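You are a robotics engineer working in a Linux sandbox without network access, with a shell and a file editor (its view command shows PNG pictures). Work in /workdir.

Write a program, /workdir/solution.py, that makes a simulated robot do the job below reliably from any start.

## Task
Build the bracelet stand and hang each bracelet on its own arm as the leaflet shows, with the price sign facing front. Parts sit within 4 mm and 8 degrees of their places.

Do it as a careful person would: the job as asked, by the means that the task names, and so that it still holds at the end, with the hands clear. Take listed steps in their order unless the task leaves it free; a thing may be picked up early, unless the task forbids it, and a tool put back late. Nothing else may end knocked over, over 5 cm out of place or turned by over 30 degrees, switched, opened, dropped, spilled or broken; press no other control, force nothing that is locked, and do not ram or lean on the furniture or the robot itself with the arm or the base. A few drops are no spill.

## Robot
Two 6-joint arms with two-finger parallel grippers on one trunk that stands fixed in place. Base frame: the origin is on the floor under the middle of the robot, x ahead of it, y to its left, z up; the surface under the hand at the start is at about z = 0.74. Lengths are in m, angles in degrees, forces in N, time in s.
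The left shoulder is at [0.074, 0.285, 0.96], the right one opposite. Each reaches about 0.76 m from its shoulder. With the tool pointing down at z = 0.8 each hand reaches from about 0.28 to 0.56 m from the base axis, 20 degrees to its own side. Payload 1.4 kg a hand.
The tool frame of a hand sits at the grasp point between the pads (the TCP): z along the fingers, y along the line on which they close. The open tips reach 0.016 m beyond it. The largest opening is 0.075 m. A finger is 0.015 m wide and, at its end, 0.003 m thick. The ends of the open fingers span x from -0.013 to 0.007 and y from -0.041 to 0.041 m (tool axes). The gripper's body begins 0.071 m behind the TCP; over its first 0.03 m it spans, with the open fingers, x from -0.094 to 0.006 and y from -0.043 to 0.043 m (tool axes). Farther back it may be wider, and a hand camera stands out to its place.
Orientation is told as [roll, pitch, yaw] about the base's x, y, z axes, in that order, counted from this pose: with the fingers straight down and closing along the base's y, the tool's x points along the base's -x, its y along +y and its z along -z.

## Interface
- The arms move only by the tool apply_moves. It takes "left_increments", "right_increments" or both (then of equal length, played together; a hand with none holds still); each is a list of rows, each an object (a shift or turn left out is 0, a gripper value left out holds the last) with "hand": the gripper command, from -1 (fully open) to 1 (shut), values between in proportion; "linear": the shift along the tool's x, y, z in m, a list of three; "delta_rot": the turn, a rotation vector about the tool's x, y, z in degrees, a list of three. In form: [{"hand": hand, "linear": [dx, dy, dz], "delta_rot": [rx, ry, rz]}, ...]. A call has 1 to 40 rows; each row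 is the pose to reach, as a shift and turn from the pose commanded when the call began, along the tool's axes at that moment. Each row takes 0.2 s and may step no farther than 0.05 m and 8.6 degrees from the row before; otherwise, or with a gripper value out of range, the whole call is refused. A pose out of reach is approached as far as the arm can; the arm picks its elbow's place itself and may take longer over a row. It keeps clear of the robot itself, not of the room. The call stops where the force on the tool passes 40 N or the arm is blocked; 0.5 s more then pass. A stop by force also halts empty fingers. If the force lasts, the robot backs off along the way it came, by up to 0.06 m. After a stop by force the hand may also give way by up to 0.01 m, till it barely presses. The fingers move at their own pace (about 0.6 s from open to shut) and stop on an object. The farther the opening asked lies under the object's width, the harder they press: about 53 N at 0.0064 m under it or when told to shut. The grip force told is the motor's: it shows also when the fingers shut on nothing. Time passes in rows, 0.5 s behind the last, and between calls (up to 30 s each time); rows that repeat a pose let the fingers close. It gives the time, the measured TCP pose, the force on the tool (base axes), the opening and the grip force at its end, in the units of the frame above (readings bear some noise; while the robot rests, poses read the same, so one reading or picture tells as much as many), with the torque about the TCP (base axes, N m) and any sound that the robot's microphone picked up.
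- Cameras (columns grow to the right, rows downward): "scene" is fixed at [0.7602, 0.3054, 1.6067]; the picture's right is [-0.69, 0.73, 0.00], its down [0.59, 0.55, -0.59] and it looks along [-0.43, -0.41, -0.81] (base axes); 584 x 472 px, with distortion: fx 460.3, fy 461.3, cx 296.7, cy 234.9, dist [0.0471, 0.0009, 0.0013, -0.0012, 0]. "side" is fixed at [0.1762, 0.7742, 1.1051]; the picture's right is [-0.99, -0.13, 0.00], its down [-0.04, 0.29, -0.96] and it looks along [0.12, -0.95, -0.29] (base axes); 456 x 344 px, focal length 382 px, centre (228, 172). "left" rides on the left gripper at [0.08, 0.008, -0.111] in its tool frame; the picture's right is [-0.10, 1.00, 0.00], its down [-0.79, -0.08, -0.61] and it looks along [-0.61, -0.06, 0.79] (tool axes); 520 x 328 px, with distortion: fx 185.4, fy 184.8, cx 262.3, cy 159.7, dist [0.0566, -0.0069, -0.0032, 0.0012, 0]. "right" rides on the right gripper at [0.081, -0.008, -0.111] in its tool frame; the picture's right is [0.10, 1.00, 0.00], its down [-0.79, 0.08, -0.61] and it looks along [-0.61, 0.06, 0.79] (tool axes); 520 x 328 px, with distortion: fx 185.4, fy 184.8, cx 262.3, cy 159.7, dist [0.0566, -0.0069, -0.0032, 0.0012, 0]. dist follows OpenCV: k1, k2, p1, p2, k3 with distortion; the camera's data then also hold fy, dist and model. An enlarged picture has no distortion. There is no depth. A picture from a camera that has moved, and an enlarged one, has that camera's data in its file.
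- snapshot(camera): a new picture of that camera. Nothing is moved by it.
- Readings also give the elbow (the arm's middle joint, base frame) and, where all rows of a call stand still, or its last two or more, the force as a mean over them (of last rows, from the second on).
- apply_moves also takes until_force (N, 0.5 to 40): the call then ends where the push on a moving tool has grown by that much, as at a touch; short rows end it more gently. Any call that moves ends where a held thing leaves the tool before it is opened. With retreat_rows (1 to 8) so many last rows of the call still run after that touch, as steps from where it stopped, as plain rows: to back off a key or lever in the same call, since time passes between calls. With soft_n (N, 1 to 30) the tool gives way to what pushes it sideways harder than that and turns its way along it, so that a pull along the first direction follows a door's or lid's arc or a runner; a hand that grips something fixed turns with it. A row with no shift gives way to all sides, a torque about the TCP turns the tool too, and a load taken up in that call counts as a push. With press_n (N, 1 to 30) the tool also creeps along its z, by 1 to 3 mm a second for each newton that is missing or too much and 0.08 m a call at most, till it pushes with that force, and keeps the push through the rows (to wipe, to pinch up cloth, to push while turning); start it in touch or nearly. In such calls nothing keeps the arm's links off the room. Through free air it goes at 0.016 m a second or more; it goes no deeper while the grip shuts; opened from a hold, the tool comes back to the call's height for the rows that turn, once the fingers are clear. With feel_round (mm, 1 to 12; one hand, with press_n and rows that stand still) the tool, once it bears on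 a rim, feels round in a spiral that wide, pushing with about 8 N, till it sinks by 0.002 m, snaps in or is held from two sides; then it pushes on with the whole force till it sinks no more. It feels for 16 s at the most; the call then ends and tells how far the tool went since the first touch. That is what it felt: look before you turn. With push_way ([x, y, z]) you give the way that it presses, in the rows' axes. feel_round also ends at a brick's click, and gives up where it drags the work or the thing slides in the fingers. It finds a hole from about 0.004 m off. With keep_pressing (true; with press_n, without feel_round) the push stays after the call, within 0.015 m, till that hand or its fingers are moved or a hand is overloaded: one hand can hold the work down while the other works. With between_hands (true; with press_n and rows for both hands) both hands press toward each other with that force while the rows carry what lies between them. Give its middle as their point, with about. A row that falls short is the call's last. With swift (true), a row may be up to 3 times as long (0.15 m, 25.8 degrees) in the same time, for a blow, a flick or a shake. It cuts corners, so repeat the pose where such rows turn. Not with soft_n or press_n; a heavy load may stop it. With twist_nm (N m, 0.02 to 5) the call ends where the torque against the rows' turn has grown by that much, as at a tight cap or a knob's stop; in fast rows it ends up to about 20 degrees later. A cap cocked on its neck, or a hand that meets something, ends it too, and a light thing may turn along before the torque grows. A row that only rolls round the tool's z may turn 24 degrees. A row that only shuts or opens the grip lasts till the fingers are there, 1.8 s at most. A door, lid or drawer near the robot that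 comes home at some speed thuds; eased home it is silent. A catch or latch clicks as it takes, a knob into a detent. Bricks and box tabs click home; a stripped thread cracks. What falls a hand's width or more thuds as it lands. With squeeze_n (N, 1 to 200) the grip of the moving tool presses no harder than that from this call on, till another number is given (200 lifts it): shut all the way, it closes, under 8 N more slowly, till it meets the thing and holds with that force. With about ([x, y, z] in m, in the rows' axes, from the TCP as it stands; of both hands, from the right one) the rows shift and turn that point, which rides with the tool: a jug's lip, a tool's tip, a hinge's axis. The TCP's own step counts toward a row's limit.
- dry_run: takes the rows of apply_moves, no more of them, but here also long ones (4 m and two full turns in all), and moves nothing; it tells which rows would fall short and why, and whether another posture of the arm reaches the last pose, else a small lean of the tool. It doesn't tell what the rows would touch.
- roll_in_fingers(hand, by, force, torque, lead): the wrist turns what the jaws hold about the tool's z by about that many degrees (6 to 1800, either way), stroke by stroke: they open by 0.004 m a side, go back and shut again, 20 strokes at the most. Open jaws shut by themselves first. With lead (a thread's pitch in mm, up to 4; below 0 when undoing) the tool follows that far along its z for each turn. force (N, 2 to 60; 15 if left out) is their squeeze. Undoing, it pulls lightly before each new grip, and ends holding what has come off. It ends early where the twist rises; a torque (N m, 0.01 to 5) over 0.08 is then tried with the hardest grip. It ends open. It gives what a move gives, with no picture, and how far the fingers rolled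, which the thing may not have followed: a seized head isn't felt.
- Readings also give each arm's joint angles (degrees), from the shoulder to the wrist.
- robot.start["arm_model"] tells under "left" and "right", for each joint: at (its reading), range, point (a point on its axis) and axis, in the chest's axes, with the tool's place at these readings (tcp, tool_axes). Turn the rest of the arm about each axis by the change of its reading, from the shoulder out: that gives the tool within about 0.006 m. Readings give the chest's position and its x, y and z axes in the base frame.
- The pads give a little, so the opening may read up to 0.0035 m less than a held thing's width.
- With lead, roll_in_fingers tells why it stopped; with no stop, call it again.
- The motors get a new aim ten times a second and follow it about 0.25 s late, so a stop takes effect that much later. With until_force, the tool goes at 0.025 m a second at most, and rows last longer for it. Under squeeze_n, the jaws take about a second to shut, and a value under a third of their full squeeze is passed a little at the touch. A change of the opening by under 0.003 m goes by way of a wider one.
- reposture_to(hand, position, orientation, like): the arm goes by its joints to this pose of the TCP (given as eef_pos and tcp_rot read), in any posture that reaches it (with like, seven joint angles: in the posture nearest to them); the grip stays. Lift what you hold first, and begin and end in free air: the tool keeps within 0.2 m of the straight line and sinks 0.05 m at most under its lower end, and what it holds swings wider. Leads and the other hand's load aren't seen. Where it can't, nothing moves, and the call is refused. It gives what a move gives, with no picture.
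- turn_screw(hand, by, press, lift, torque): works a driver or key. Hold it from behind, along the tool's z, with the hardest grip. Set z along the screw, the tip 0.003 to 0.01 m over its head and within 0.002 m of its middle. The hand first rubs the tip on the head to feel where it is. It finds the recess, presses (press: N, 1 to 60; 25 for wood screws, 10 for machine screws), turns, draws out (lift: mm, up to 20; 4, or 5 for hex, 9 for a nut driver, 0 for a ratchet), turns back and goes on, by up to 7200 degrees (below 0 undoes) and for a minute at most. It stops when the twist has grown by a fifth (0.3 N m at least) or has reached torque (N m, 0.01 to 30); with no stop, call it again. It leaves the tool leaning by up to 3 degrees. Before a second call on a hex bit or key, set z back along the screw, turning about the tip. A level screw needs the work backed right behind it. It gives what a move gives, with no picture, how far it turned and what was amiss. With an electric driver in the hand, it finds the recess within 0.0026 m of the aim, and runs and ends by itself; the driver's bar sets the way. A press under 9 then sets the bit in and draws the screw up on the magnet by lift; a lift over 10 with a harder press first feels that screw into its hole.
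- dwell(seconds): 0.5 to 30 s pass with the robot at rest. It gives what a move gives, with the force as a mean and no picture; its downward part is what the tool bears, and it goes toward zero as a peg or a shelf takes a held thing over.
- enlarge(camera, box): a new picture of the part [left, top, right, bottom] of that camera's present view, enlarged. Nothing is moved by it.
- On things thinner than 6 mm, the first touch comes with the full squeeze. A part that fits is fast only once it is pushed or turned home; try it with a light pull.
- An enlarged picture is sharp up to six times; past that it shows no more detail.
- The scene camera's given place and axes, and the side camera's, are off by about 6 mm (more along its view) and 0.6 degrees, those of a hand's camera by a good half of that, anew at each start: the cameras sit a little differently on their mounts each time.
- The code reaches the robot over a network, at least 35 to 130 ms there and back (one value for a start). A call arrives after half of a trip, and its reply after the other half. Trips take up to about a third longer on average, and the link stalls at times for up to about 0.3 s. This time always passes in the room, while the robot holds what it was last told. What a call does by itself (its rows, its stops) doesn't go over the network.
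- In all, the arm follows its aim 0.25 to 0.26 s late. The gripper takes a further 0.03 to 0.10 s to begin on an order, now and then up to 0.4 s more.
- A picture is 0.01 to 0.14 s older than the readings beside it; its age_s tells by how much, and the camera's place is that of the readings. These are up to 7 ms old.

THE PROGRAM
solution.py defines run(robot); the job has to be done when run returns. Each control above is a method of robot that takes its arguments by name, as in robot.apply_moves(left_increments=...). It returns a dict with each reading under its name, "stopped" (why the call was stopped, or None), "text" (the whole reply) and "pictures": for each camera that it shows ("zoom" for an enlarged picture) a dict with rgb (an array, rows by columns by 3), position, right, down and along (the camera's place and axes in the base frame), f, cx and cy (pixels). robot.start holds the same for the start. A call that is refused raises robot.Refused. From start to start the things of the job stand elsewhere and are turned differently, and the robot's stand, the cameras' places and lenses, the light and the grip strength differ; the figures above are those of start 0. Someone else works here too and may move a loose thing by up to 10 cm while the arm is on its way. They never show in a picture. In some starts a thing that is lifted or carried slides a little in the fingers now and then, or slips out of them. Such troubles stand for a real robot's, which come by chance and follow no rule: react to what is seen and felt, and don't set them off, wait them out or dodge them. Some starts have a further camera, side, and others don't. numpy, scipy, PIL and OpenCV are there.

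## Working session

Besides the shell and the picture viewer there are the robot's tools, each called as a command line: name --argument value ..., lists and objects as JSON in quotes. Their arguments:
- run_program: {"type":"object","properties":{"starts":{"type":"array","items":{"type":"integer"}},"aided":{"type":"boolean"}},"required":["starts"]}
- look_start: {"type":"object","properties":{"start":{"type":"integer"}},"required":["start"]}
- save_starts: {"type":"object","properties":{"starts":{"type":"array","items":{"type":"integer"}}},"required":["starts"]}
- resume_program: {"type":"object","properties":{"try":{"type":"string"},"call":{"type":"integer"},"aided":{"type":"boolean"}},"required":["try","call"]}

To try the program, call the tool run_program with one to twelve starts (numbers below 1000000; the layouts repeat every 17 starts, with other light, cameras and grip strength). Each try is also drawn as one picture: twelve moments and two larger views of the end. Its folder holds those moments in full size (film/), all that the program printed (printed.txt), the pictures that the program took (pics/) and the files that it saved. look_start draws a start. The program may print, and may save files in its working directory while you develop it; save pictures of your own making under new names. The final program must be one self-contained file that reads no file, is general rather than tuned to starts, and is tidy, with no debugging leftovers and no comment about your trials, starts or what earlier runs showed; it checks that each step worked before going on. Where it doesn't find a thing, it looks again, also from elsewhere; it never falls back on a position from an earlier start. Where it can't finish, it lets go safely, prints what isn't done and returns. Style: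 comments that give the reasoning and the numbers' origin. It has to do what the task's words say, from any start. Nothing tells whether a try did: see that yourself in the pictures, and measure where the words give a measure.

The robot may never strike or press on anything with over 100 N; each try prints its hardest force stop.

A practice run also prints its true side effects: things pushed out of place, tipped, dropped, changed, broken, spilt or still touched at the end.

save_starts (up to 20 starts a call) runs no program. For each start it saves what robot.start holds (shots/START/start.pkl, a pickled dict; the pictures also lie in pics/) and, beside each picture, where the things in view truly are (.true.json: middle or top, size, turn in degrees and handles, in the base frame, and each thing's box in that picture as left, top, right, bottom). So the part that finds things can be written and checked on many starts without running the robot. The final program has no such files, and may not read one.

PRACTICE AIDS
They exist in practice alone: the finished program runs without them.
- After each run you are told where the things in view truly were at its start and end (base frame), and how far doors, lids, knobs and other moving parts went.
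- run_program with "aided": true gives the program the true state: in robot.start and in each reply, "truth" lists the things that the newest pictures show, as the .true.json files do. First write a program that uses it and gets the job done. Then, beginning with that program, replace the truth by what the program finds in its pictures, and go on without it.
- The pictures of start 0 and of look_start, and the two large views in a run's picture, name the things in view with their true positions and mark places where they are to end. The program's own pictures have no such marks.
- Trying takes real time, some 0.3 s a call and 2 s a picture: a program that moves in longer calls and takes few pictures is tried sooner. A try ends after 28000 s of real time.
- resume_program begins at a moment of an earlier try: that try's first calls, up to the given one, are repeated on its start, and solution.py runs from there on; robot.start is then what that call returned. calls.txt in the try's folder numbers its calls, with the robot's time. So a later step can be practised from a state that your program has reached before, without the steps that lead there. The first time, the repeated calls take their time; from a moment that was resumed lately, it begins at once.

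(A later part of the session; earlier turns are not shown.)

View /workdir/v/a.png

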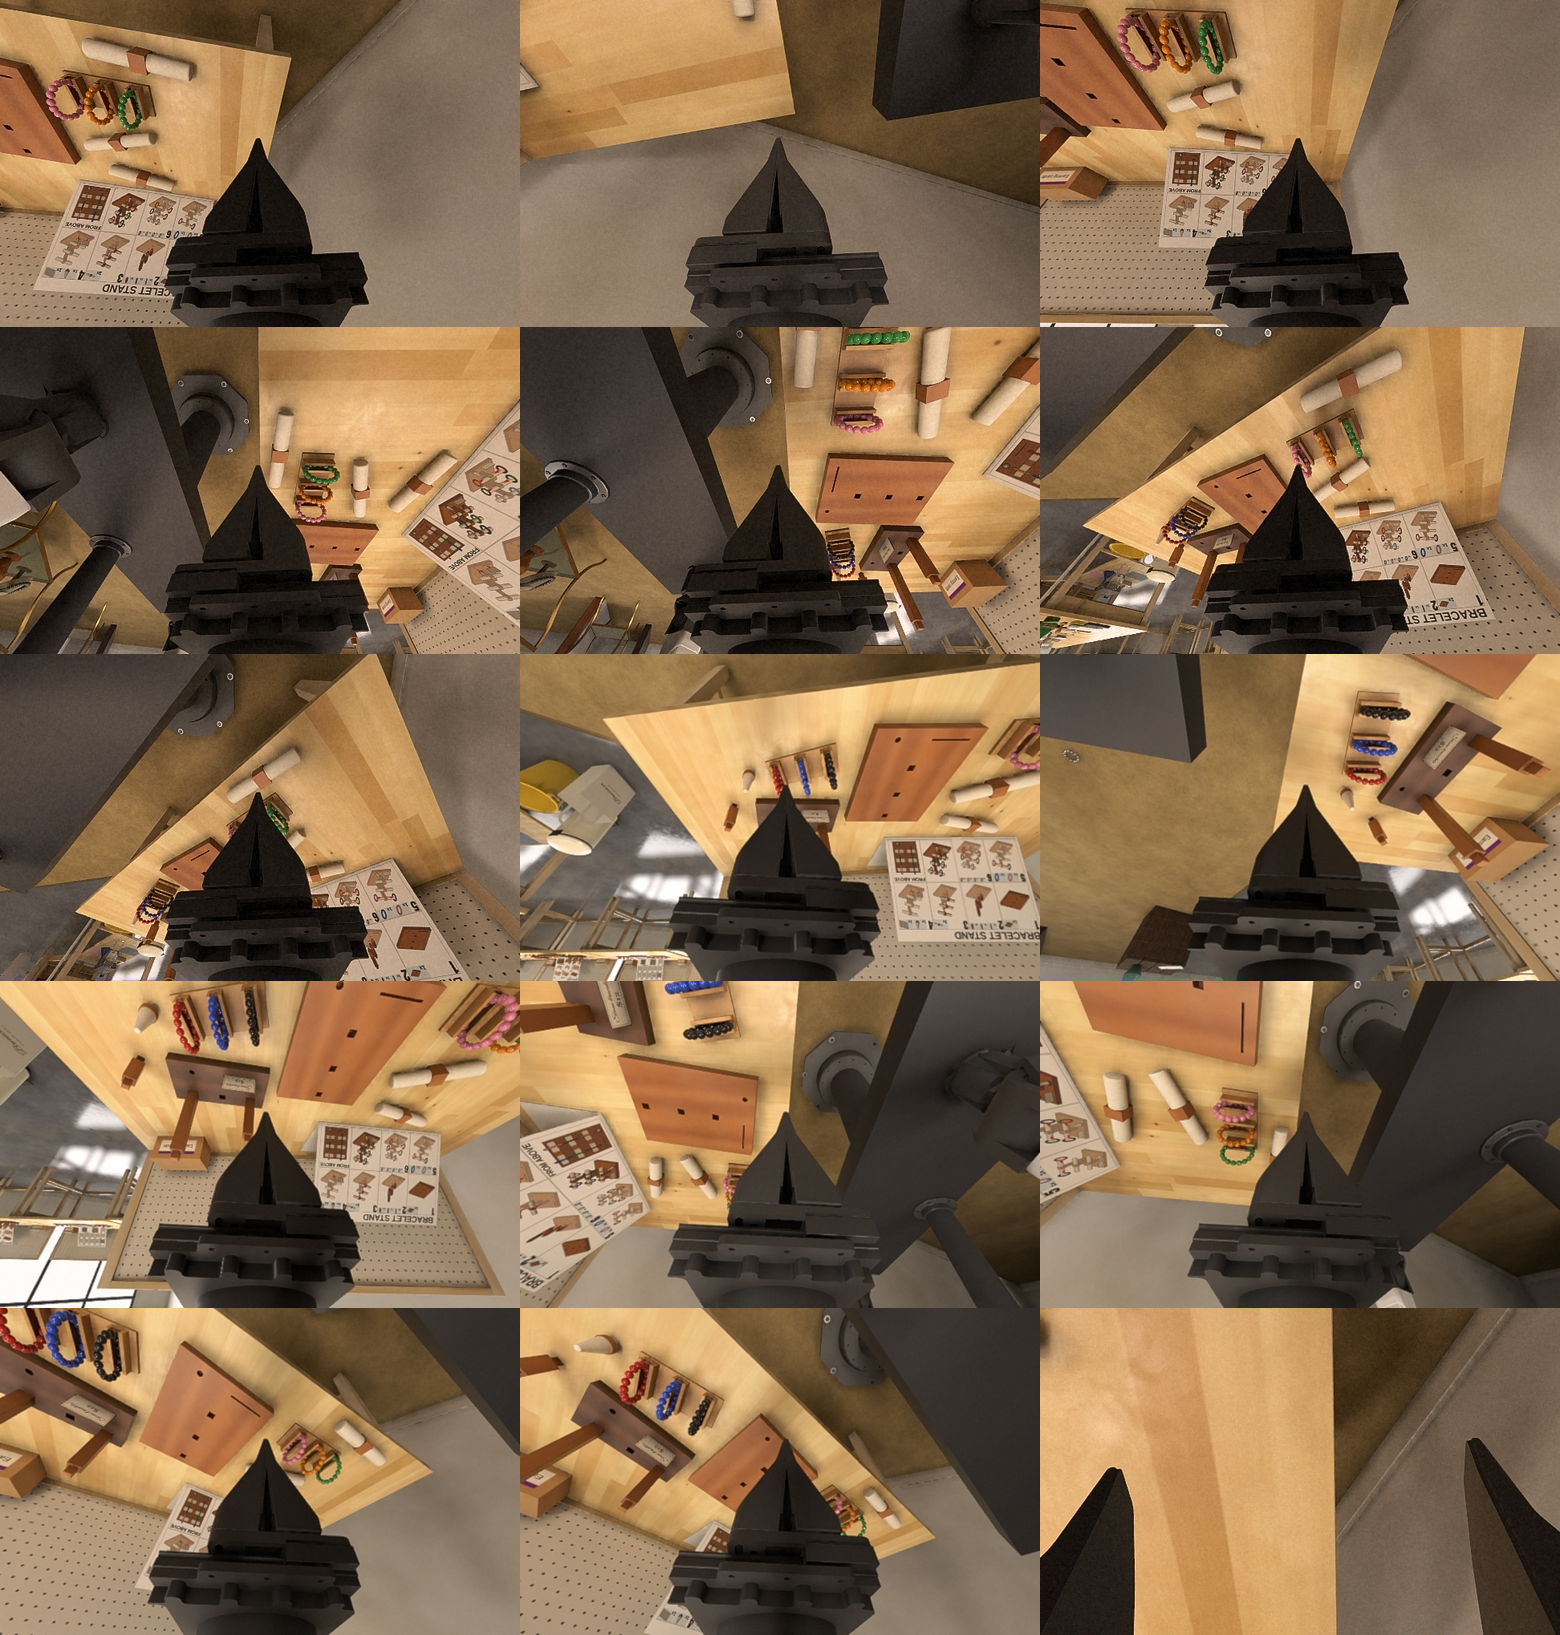

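```bash
cd /workdir; ls; ls dev; cat dev/kin.py
```

```text
data
dev
pics
runs
shots
solution.py
start0
v
__pycache__
dims.py
err14.pkl
kin.py
mont.py
t1.py
t2.py
t3.py
t4.py
t5.py
truths.py
vis.py
import numpy as np, cv2
from scipy.spatial.transform import Rotation as Rot
DOWN=np.diag([-1.,1,-1])
def rotv(v): return cv2.Rodrigues(np.asarray(v,float))[0]
def logr(R): return Rot.from_matrix(R).as_rotvec()
def pose(R=np.eye(3),p=(0,0,0)):
    T=np.eye(4);T[:3,:3]=R;T[:3,3]=p;return T
def inv(T): return pose(T[:3,:3].T,-T[:3,:3].T@T[:3,3])
def rx(d): return rotv([np.radians(d),0,0])
def ry(d): return rotv([0,np.radians(d),0])
def rz(d): return rotv([0,0,np.radians(d)])
def rpy(r): return rz(r[2])@ry(r[1])@rx(r[0])@DOWN
def read(r,h): return pose(rpy(r[h+'_tcp_rot']),r[h+'_eef_pos'])
J=[0,1,3,4,5,6]
class Model:
    def __init__(s,m,chest):
        s.at=np.array(m['at'])[J]; s.rng=np.array(m['range'])[J]
        s.pt=np.array(m['point'])[J]+chest; s.ax=np.array(m['axis'])[J]; s.ax/=np.linalg.norm(s.ax,axis=1)[:,None]
        U,_,V=np.linalg.svd(np.array(m['tool_axes']).T)
        s.T0=pose(U@V,np.array(m['tcp'])+chest)
    def fk(s,q,full=False):
        T=np.eye(4);P=[];A=[]
        for i in range(6):
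            P.append(T[:3,:3]@s.pt[i]+T[:3,3]);A.append(T[:3,:3]@s.ax[i])
            R=rotv(s.ax[i]*np.radians(q[i]-s.at[i]))
            T=T@pose(R,s.pt[i]-R@s.pt[i])
        T=T@s.T0
        return (T,np.array(P),np.array(A)) if full else T

SIDE={'left':1,'right':-1}
UP,FORE,FANG=0.264,np.hypot(.245,.06),np.degrees(np.arctan2(.06,.245))
def fk(h,a):
    """canonical angles: yaw, shoulder, elbow, wrist pitch, wrist swing(0=straight), roll"""
    R=rz(a[0]); p=np.array([.06,.3*SIDE[h],.96])+R@[.02,0,0]
    R=R@ry(a[1]); p=p+R@[0,0,UP]
    R=R@ry(a[2]-90); p=p+R@[.245,0,.06]
    R=R@ry(a[3]-90); p=p+R@[0,0,-.074]
    R=R@rx(-a[4])@rz(-a[5])@DOWN
    return pose(R,p+R@[.044,0,.1663])
def ik(h,T):
    R=T[:3,:3]; w=T[:3,3]-R@[.044,0,.1663]-[.06,.3*SIDE[h],.96]
    a0=np.degrees(np.arctan2(w[1],w[0])); z=rz(-a0)@R[:,2]
    th=np.arctan2(z[0],-z[2]); a4=-np.degrees(np.arcsin(z[1]))
    r=np.hypot(w[0],w[1])-.02-.074*np.sin(th); e=w[2]+.074*np.cos(th)
    c=(r*r+e*e-UP**2-FORE**2)/(2*UP*FORE)
    if abs(c)>1: return None
    b=np.arccos(c); a1=np.degrees(np.arctan2(r,e)-np.arctan2(FORE*np.sin(b),UP+FORE*c)); a2=np.degrees(b)+FANG
    a3=180-np.degrees(th)-a1-a2
    M=(rz(a0)@ry(-np.degrees(th))@rx(-a4)).T@R@DOWN
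    return np.array([a0,a1,a2,a3,a4,-np.degrees(np.arctan2(M[1,0],M[0,0]))])
def canon(h,q):
    q=np.array(q,float)[J]; q[4]-=90
    if h=='left': q[[0,4,5]]*=-1
    return q
def okq(a,m=2): return a is not None and -88+m<a[1]<118-m and 22<a[2]<175-m and abs(a[3])<88-m and abs(a[4])<80 and abs(a[5])<118-m
def tool(p,yaw=0,tilt=0,roll=0):
    return pose(rz(yaw)@ry(-tilt)@rz(roll)@DOWN,p)
class Rob:
    def __init__(s,robot):
        s.robot=robot; s.r=robot.start; s.log=[]
        s.cmd={h:read(s.r,h) for h in SIDE}
    def T(s,h): return read(s.r,h)
    def q(s,h): return canon(h,s.r[h+'_joint angles'])
    def rows(s,h,Ts,hand=None,base=None,**kw):
        for k in range(0,len(Ts),40):
            B=inv(s.cmd[h]); rows=[]
            for T in Ts[k:k+40]:
                D=B@T; row={'linear':D[:3,3].tolist(),'delta_rot':np.degrees(logr(D[:3,:3])).tolist()}
                if hand is not None: row['hand']=hand
                rows.append(row)
            s.r=s.robot.apply_moves(**{h+'_increments':rows},**kw); s.cmd[h]=T
            odd=[k for k in s.r if 'reach' in k or 'short' in k]
            if s.r['stopped'] or odd:
                print('!!',s.r['stopped'],[(k,s.r[k]) for k in odd]); s.cmd[h]=s.T(h); return False
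        return True
    def jpath(s,h,T,step=.03,rot=6):
        a=ik(h,s.cmd[h]); b=ik(h,T); assert okq(b),b
        n=1
        while True:
            P=[fk(h,a+(b-a)*i/n) for i in range(n+1)]
            if all(np.linalg.norm(P[i][:3,3]-P[i+1][:3,3])<step and np.degrees(np.linalg.norm(logr(P[i][:3,:3].T@P[i+1][:3,:3])))<rot for i in range(n)): return P[1:]
            n+=1
    def go(s,h,T,**kw): return s.rows(h,s.jpath(h,T),**kw)
    def line(s,h,T,step=.02,**kw):
        A=s.cmd[h]; v=logr(A[:3,:3].T@T[:3,:3]); d=T[:3,3]-A[:3,3]
        n=int(max(np.linalg.norm(d)/step,np.degrees(np.linalg.norm(v))/6))+1
        return s.rows(h,[pose(A[:3,:3]@rotv(v*i/n),A[:3,3]+d*i/n) for i in range(1,n+1)],**kw)
    def snap(s,c): return s.robot.snapshot(camera=c)['pictures'][c]
    def zoom(s,c,box): return s.robot.enlarge(camera=c,box=[int(round(b)) for b in box])['pictures']['zoom']
def proj(p,X):
    R=np.array([p['right'],p['down'],p['along']]); c=(np.atleast_2d(X)-p['position'])@R.T
    x=c[:,0]/c[:,2];y=c[:,1]/c[:,2]
    if 'dist' in p:
        k1,k2,p1,p2,k3=p['dist'];r=x*x+y*y;g=1+k1*r+k2*r*r+k3*r**3
        x,y=x*g+2*p1*x*y+p2*(r+2*x*x),y*g+p1*(r+2*y*y)+2*p2*x*y
    return np.c_[p['f']*x+p['cx'],p.get('fy',p['f'])*y+p['cy']]
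def boxof(p,X,pad=2):
    u=proj(p,X);H,W=p['rgb'].shape[:2]
    return [max(0,u[:,0].min()-pad),max(0,u[:,1].min()-pad),min(W,u[:,0].max()+pad),min(H,u[:,1].max()+pad)]
def corners(c,size,yaw=0):
    return np.array([[i,j,k] for i in(-.5,.5) for j in(-.5,.5) for k in(-.5,.5)])*size@rz(yaw).T+c
```

```bash
cd /workdir; cat dev/vis.py; cat dev/truths.py dev/mont.py; cat solution.py
```

```text
from kin import *
from scipy.spatial import ConvexHull
from scipy.ndimage import gaussian_filter1d
class Solid:
    def __init__(s,pts,paint='wood'):
        s.V=np.asarray(pts,float); s.paint=paint
        H=ConvexHull(s.V); eq=H.equations; E=[]
        for f,(tri,nb) in enumerate(zip(H.simplices,H.neighbors)):
            for k in range(3):
                if nb[k]>f and eq[f,:3]@eq[nb[k],:3]<1-1e-7: E.append((tri[k-1],tri[k-2],f,nb[k]))
        E=np.array(E); s.A,s.B=s.V[E[:,0]],s.V[E[:,1]]; s.n1,s.n2=eq[E[:,2],:3],eq[E[:,3],:3]
        s.crease=(s.n1*s.n2).sum(1)<.85
        s.eq=np.unique(eq.round(7),axis=0); s.c=(s.V.max(0)+s.V.min(0))/2; s.r=np.linalg.norm(s.V-s.c,axis=1).max()
    def hides(s,P,eye):
        d=eye-P; t=np.clip(((s.c-P)*d).sum(1)/(d*d).sum(1),0,1)
        near=np.linalg.norm(P+t[:,None]*d-s.c,axis=1)<s.r
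        out=np.zeros(len(P),bool)
        if near.any():
            a=P[near]@s.eq[:,:3].T+s.eq[:,3]+1e-4; b=d[near]@s.eq[:,:3].T
            with np.errstate(all='ignore'): t=-a/b
            out[near]=np.maximum(np.where(b<0,t,0).max(1),0)<np.minimum(np.where(b>0,t,1).min(1),1)
        return out
def rect(x,y,z,c=(0,0)): return [[c[0]+i*x/2,c[1]+j*y/2,z] for i,j in((1,1),(-1,1),(-1,-1),(1,-1))]
def circ(r,z,c=(0,0),n=32):
    a=np.arange(n)*2*np.pi/n; r=r/np.cos(np.pi/n)**.6
    return np.c_[c[0]+r*np.cos(a),c[1]+r*np.sin(a),np.full(n,z)].tolist()
class Shape:
    def __init__(s,solids,marks=()):
        s.solids=solids; s.marks=[np.array(m,float) for m in marks]
    def edges(s,eye):
        A,B,K=[],[],[]
        for k,o in enumerate(s.solids):
            f1=((eye-o.A)*o.n1).sum(1)>0; f2=((eye-o.A)*o.n2).sum(1)>0
            m=(f1!=f2)|(o.crease&f1); A.append(o.A[m]);B.append(o.B[m]);K.append(np.full(m.sum(),k))
        for m in s.marks:
            if eye[2]>m[0,2]: A.append(m);B.append(np.roll(m,1,0));K.append(np.full(len(m),-1))
        return np.vstack(A),np.vstack(B),np.concatenate(K)
BASE=Shape([Solid(rect(.2,.26,0)+rect(.2,.26,.026))],[rect(.0146,.0146,.026,(0,y)) for y in(-.046,.029,.104)]+[circ(.0054,.026,(.055,-.109),12),rect(.0712,.0042,.026,(-.045,-.109))])
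def campose(p):
    U,_,V=np.linalg.svd(np.array([p['right'],p['down'],p['along']]).T); return pose(U@V,p['position'])
def pix(p,c): return c[:,:2]/c[:,2:]*p['f']+[p['cx'],p['cy']]
def tr(T,P): return P@T[:3,:3].T+T[:3,3]
def sample(p,shape,Tco,occ=(),step=4):
    eye=inv(Tco)[:3,3]; A,B,K=shape.edges(eye)
    a,b=tr(Tco,A),tr(Tco,B); L=np.linalg.norm(np.cross(a,b),axis=1)/np.maximum(a[:,2],.03)/np.maximum(b[:,2],.03)*p['f']/step
    cum=np.r_[0,np.cumsum(L)]; s=np.arange(.5,cum[-1]); i=np.searchsorted(cum,s)-1; t=((s-cum[i])/L[i])[:,None]
    P=A[i]*(1-t)+B[i]*t; D=(B-A)[i]; D/=np.linalg.norm(D,axis=1)[:,None]; K=K[i]
    c=tr(Tco,P); u=pix(p,c); H,W=p['rgb'].shape[:2]
    m=(c[:,2]>.02)&(u[:,0]>3)&(u[:,0]<W-4)&(u[:,1]>3)&(u[:,1]<H-4); P,D,K=P[m],D[m],K[m]
    for sh,T in [(shape,Tco),*occ]:
        X=inv(T)@Tco
        for o in sh.solids:
            m=~o.hides(tr(X,P),tr(X,eye)); P,D,K=P[m],D[m],K[m]
    c=tr(Tco,P);u=pix(p,c); t=pix(p,tr(Tco,P+1e-4*D))-u; t/=np.linalg.norm(t,axis=1)[:,None]+1e-12
    return P,u,np.c_[-t[:,1],t[:,0]],K
def profiles(p,u,n,L):
    if 'lg' not in p: p['lg']=np.log(p['rgb'].astype(np.float32)+20)
    s=np.arange(-L,L+.1,.5); t=np.c_[-n[:,1],n[:,0]]; acc=0
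    for k in(-1.5,-.5,.5,1.5):
        X=(u+k*t)[:,None]+s[None,:,None]*n[:,None]
        acc=acc+cv2.remap(p['lg'],X.astype(np.float32),None,cv2.INTER_LINEAR,borderMode=cv2.BORDER_REPLICATE)/4
    g=np.linalg.norm(gaussian_filter1d(acc,1.4,axis=1,order=1,mode='nearest'),axis=2)*2
    return s,g
def peaks(s,g,k=4):
    m=(g[:,1:-1]>g[:,:-2])&(g[:,1:-1]>=g[:,2:]); v=np.where(m,g[:,1:-1],0)
    i=np.argsort(-v,1)[:,:k]; r=np.arange(len(g))[:,None]
    a,b,c=g[r,i],g[r,i+1],g[r,i+2]; off=np.clip(.5*(a-c)/(a-2*b+c-1e-9),-1,1)
    w=v[r,i]; return s[i+1]+.5*off,w*w/(w*w+.06**2)
def fit(p,shape,Tco,occ=(),Ls=(20,8,3),verbose=False):
    for L in Ls:
        P,u,n,K=sample(p,shape,Tco,occ)
        if len(P)<10: return Tco,0,0
        s,g=profiles(p,u,n,L); d,w=peaks(s,g)
        for sig in np.geomspace(L*.6,max(L*.1,.5),8):
            c=tr(Tco,P); e=d-((pix(p,c)-u)*n).sum(1)[:,None]
            W=w*np.exp(-.5*(e/sig)**2); tot=W.sum(1); res=(W*e).sum(1)/(tot+1e-9); wt=tot/(tot+.3)
            gr=np.c_[n,-(n*c[:,:2]).sum(1)/c[:,2]]*p['f']/c[:,2:]
            Jm=np.c_[gr,np.cross(c,gr)]
            x=np.linalg.solve(Jm.T@(wt[:,None]*Jm)/sig**2+np.diag([1/.01**2]*3+[1/.05**2]*3),Jm.T@(wt*res)/sig**2)
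            Tco=pose(rotv(x[3:]),x[:3])@Tco
    return Tco,(wt>.3).mean(),np.sqrt((wt*res**2).sum()/wt.sum())
def draw(p,items,z=2,img=None):
    im=cv2.resize(p['rgb'],None,fx=z,fy=z,interpolation=cv2.INTER_CUBIC) if img is None else img
    for k,(sh,T) in enumerate(items):
        P,u,n,K=sample(p,sh,T,items[:k]+items[k+1:],step=5)
        for x,y in (u+.5)*z-.5: cv2.circle(im,(int(round(x*16)),int(round(y*16))),14,(0,255,255),-1,cv2.LINE_AA,4)
    return im
import json,glob
def truth(s):
    T={}
    for f in sorted(glob.glob(f'/workdir/shots/{s}/pics/*.true.json')):
        for t in json.load(open(f))['things']:
            T[(t['name'],tuple(t['centre']))]=t
    return list(T.values())
if __name__=='__main__':
    import collections
    by=collections.defaultdict(list)
    for s in range(17):
        for t in truth(s): by[t['name']].append((s,t['centre'],t['yaw'],t['size'],{k:v for k,v in t.items() if k not in('name','centre','yaw','size','box','foot_top_z')}))
    for n,l in by.items():
        print(n,l[0][3],l[0][4])
        if 'stone' in n and 'orange' not in n and 'blue' not in n: continue
        print('  ','; '.join(f'{s}:({c[0]:.3f},{c[1]:.3f},{c[2]:.3f}) {y:.0f}' for s,c,y,_,_ in l))
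import pickle, cv2, numpy as np, sys
def mont(ims, cols):
    h=max(i.shape[0] for i in ims); w=max(i.shape[1] for i in ims)
    rows=(len(ims)+cols-1)//cols
    M=np.zeros((rows*h,cols*w,3),np.uint8)
    for k,i in enumerate(ims):
        M[k//cols*h:k//cols*h+i.shape[0],k%cols*w:k%cols*w+i.shape[1]]=i
    return M
def save(n,rgb): cv2.imwrite(n,np.ascontiguousarray(rgb[...,::-1]))
def load(s): return pickle.load(open(f'/workdir/shots/{s}/start.pkl','rb'))
import sys; sys.path.insert(0,'/workdir/dev')
from kin import *
import pickle
VIEWS=[(.30,.40,1.02,10,8),(.30,.36,1.01,85,0),(.40,.30,1.03,0,20),(.30,.30,1.01,-90,0),(.30,.08,1.0,-90,0),(.30,.12,1.02,-25,8),(.27,.25,1.01,-40,-3)]
def run(robot):
    R=Rob(robot); out=[]
    for h in SIDE:
        p=R.T(h)[:3,3]; s=SIDE[h]
        R.go(h,tool([p[0]-.02,p[1],1.02],0,6))
        out.append((h,'open',dict(R.r),R.zoom(h,[190,100,330,190])))
        R.go(h,tool([.2,.5*s,1.05],50*s,15),hand=1)
    for h in SIDE:
        s=SIDE[h]
        for x,y,z,yaw,tilt in VIEWS:
            R.go(h,tool([x,y*s,z],yaw*s,tilt)); out.append((h,'view',dict(R.r),R.zoom(h,[0,0,520,328])))
        out.append((h,'shut',dict(R.r),R.zoom(h,[190,100,330,190])))
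        R.go(h,tool([.2,.5*s,1.05],50*s,15))
    out.append(('scene','scene',dict(R.r),R.zoom('scene',[0,0,584,472])))
    pickle.dump(out,open('z.pkl','wb'))
```

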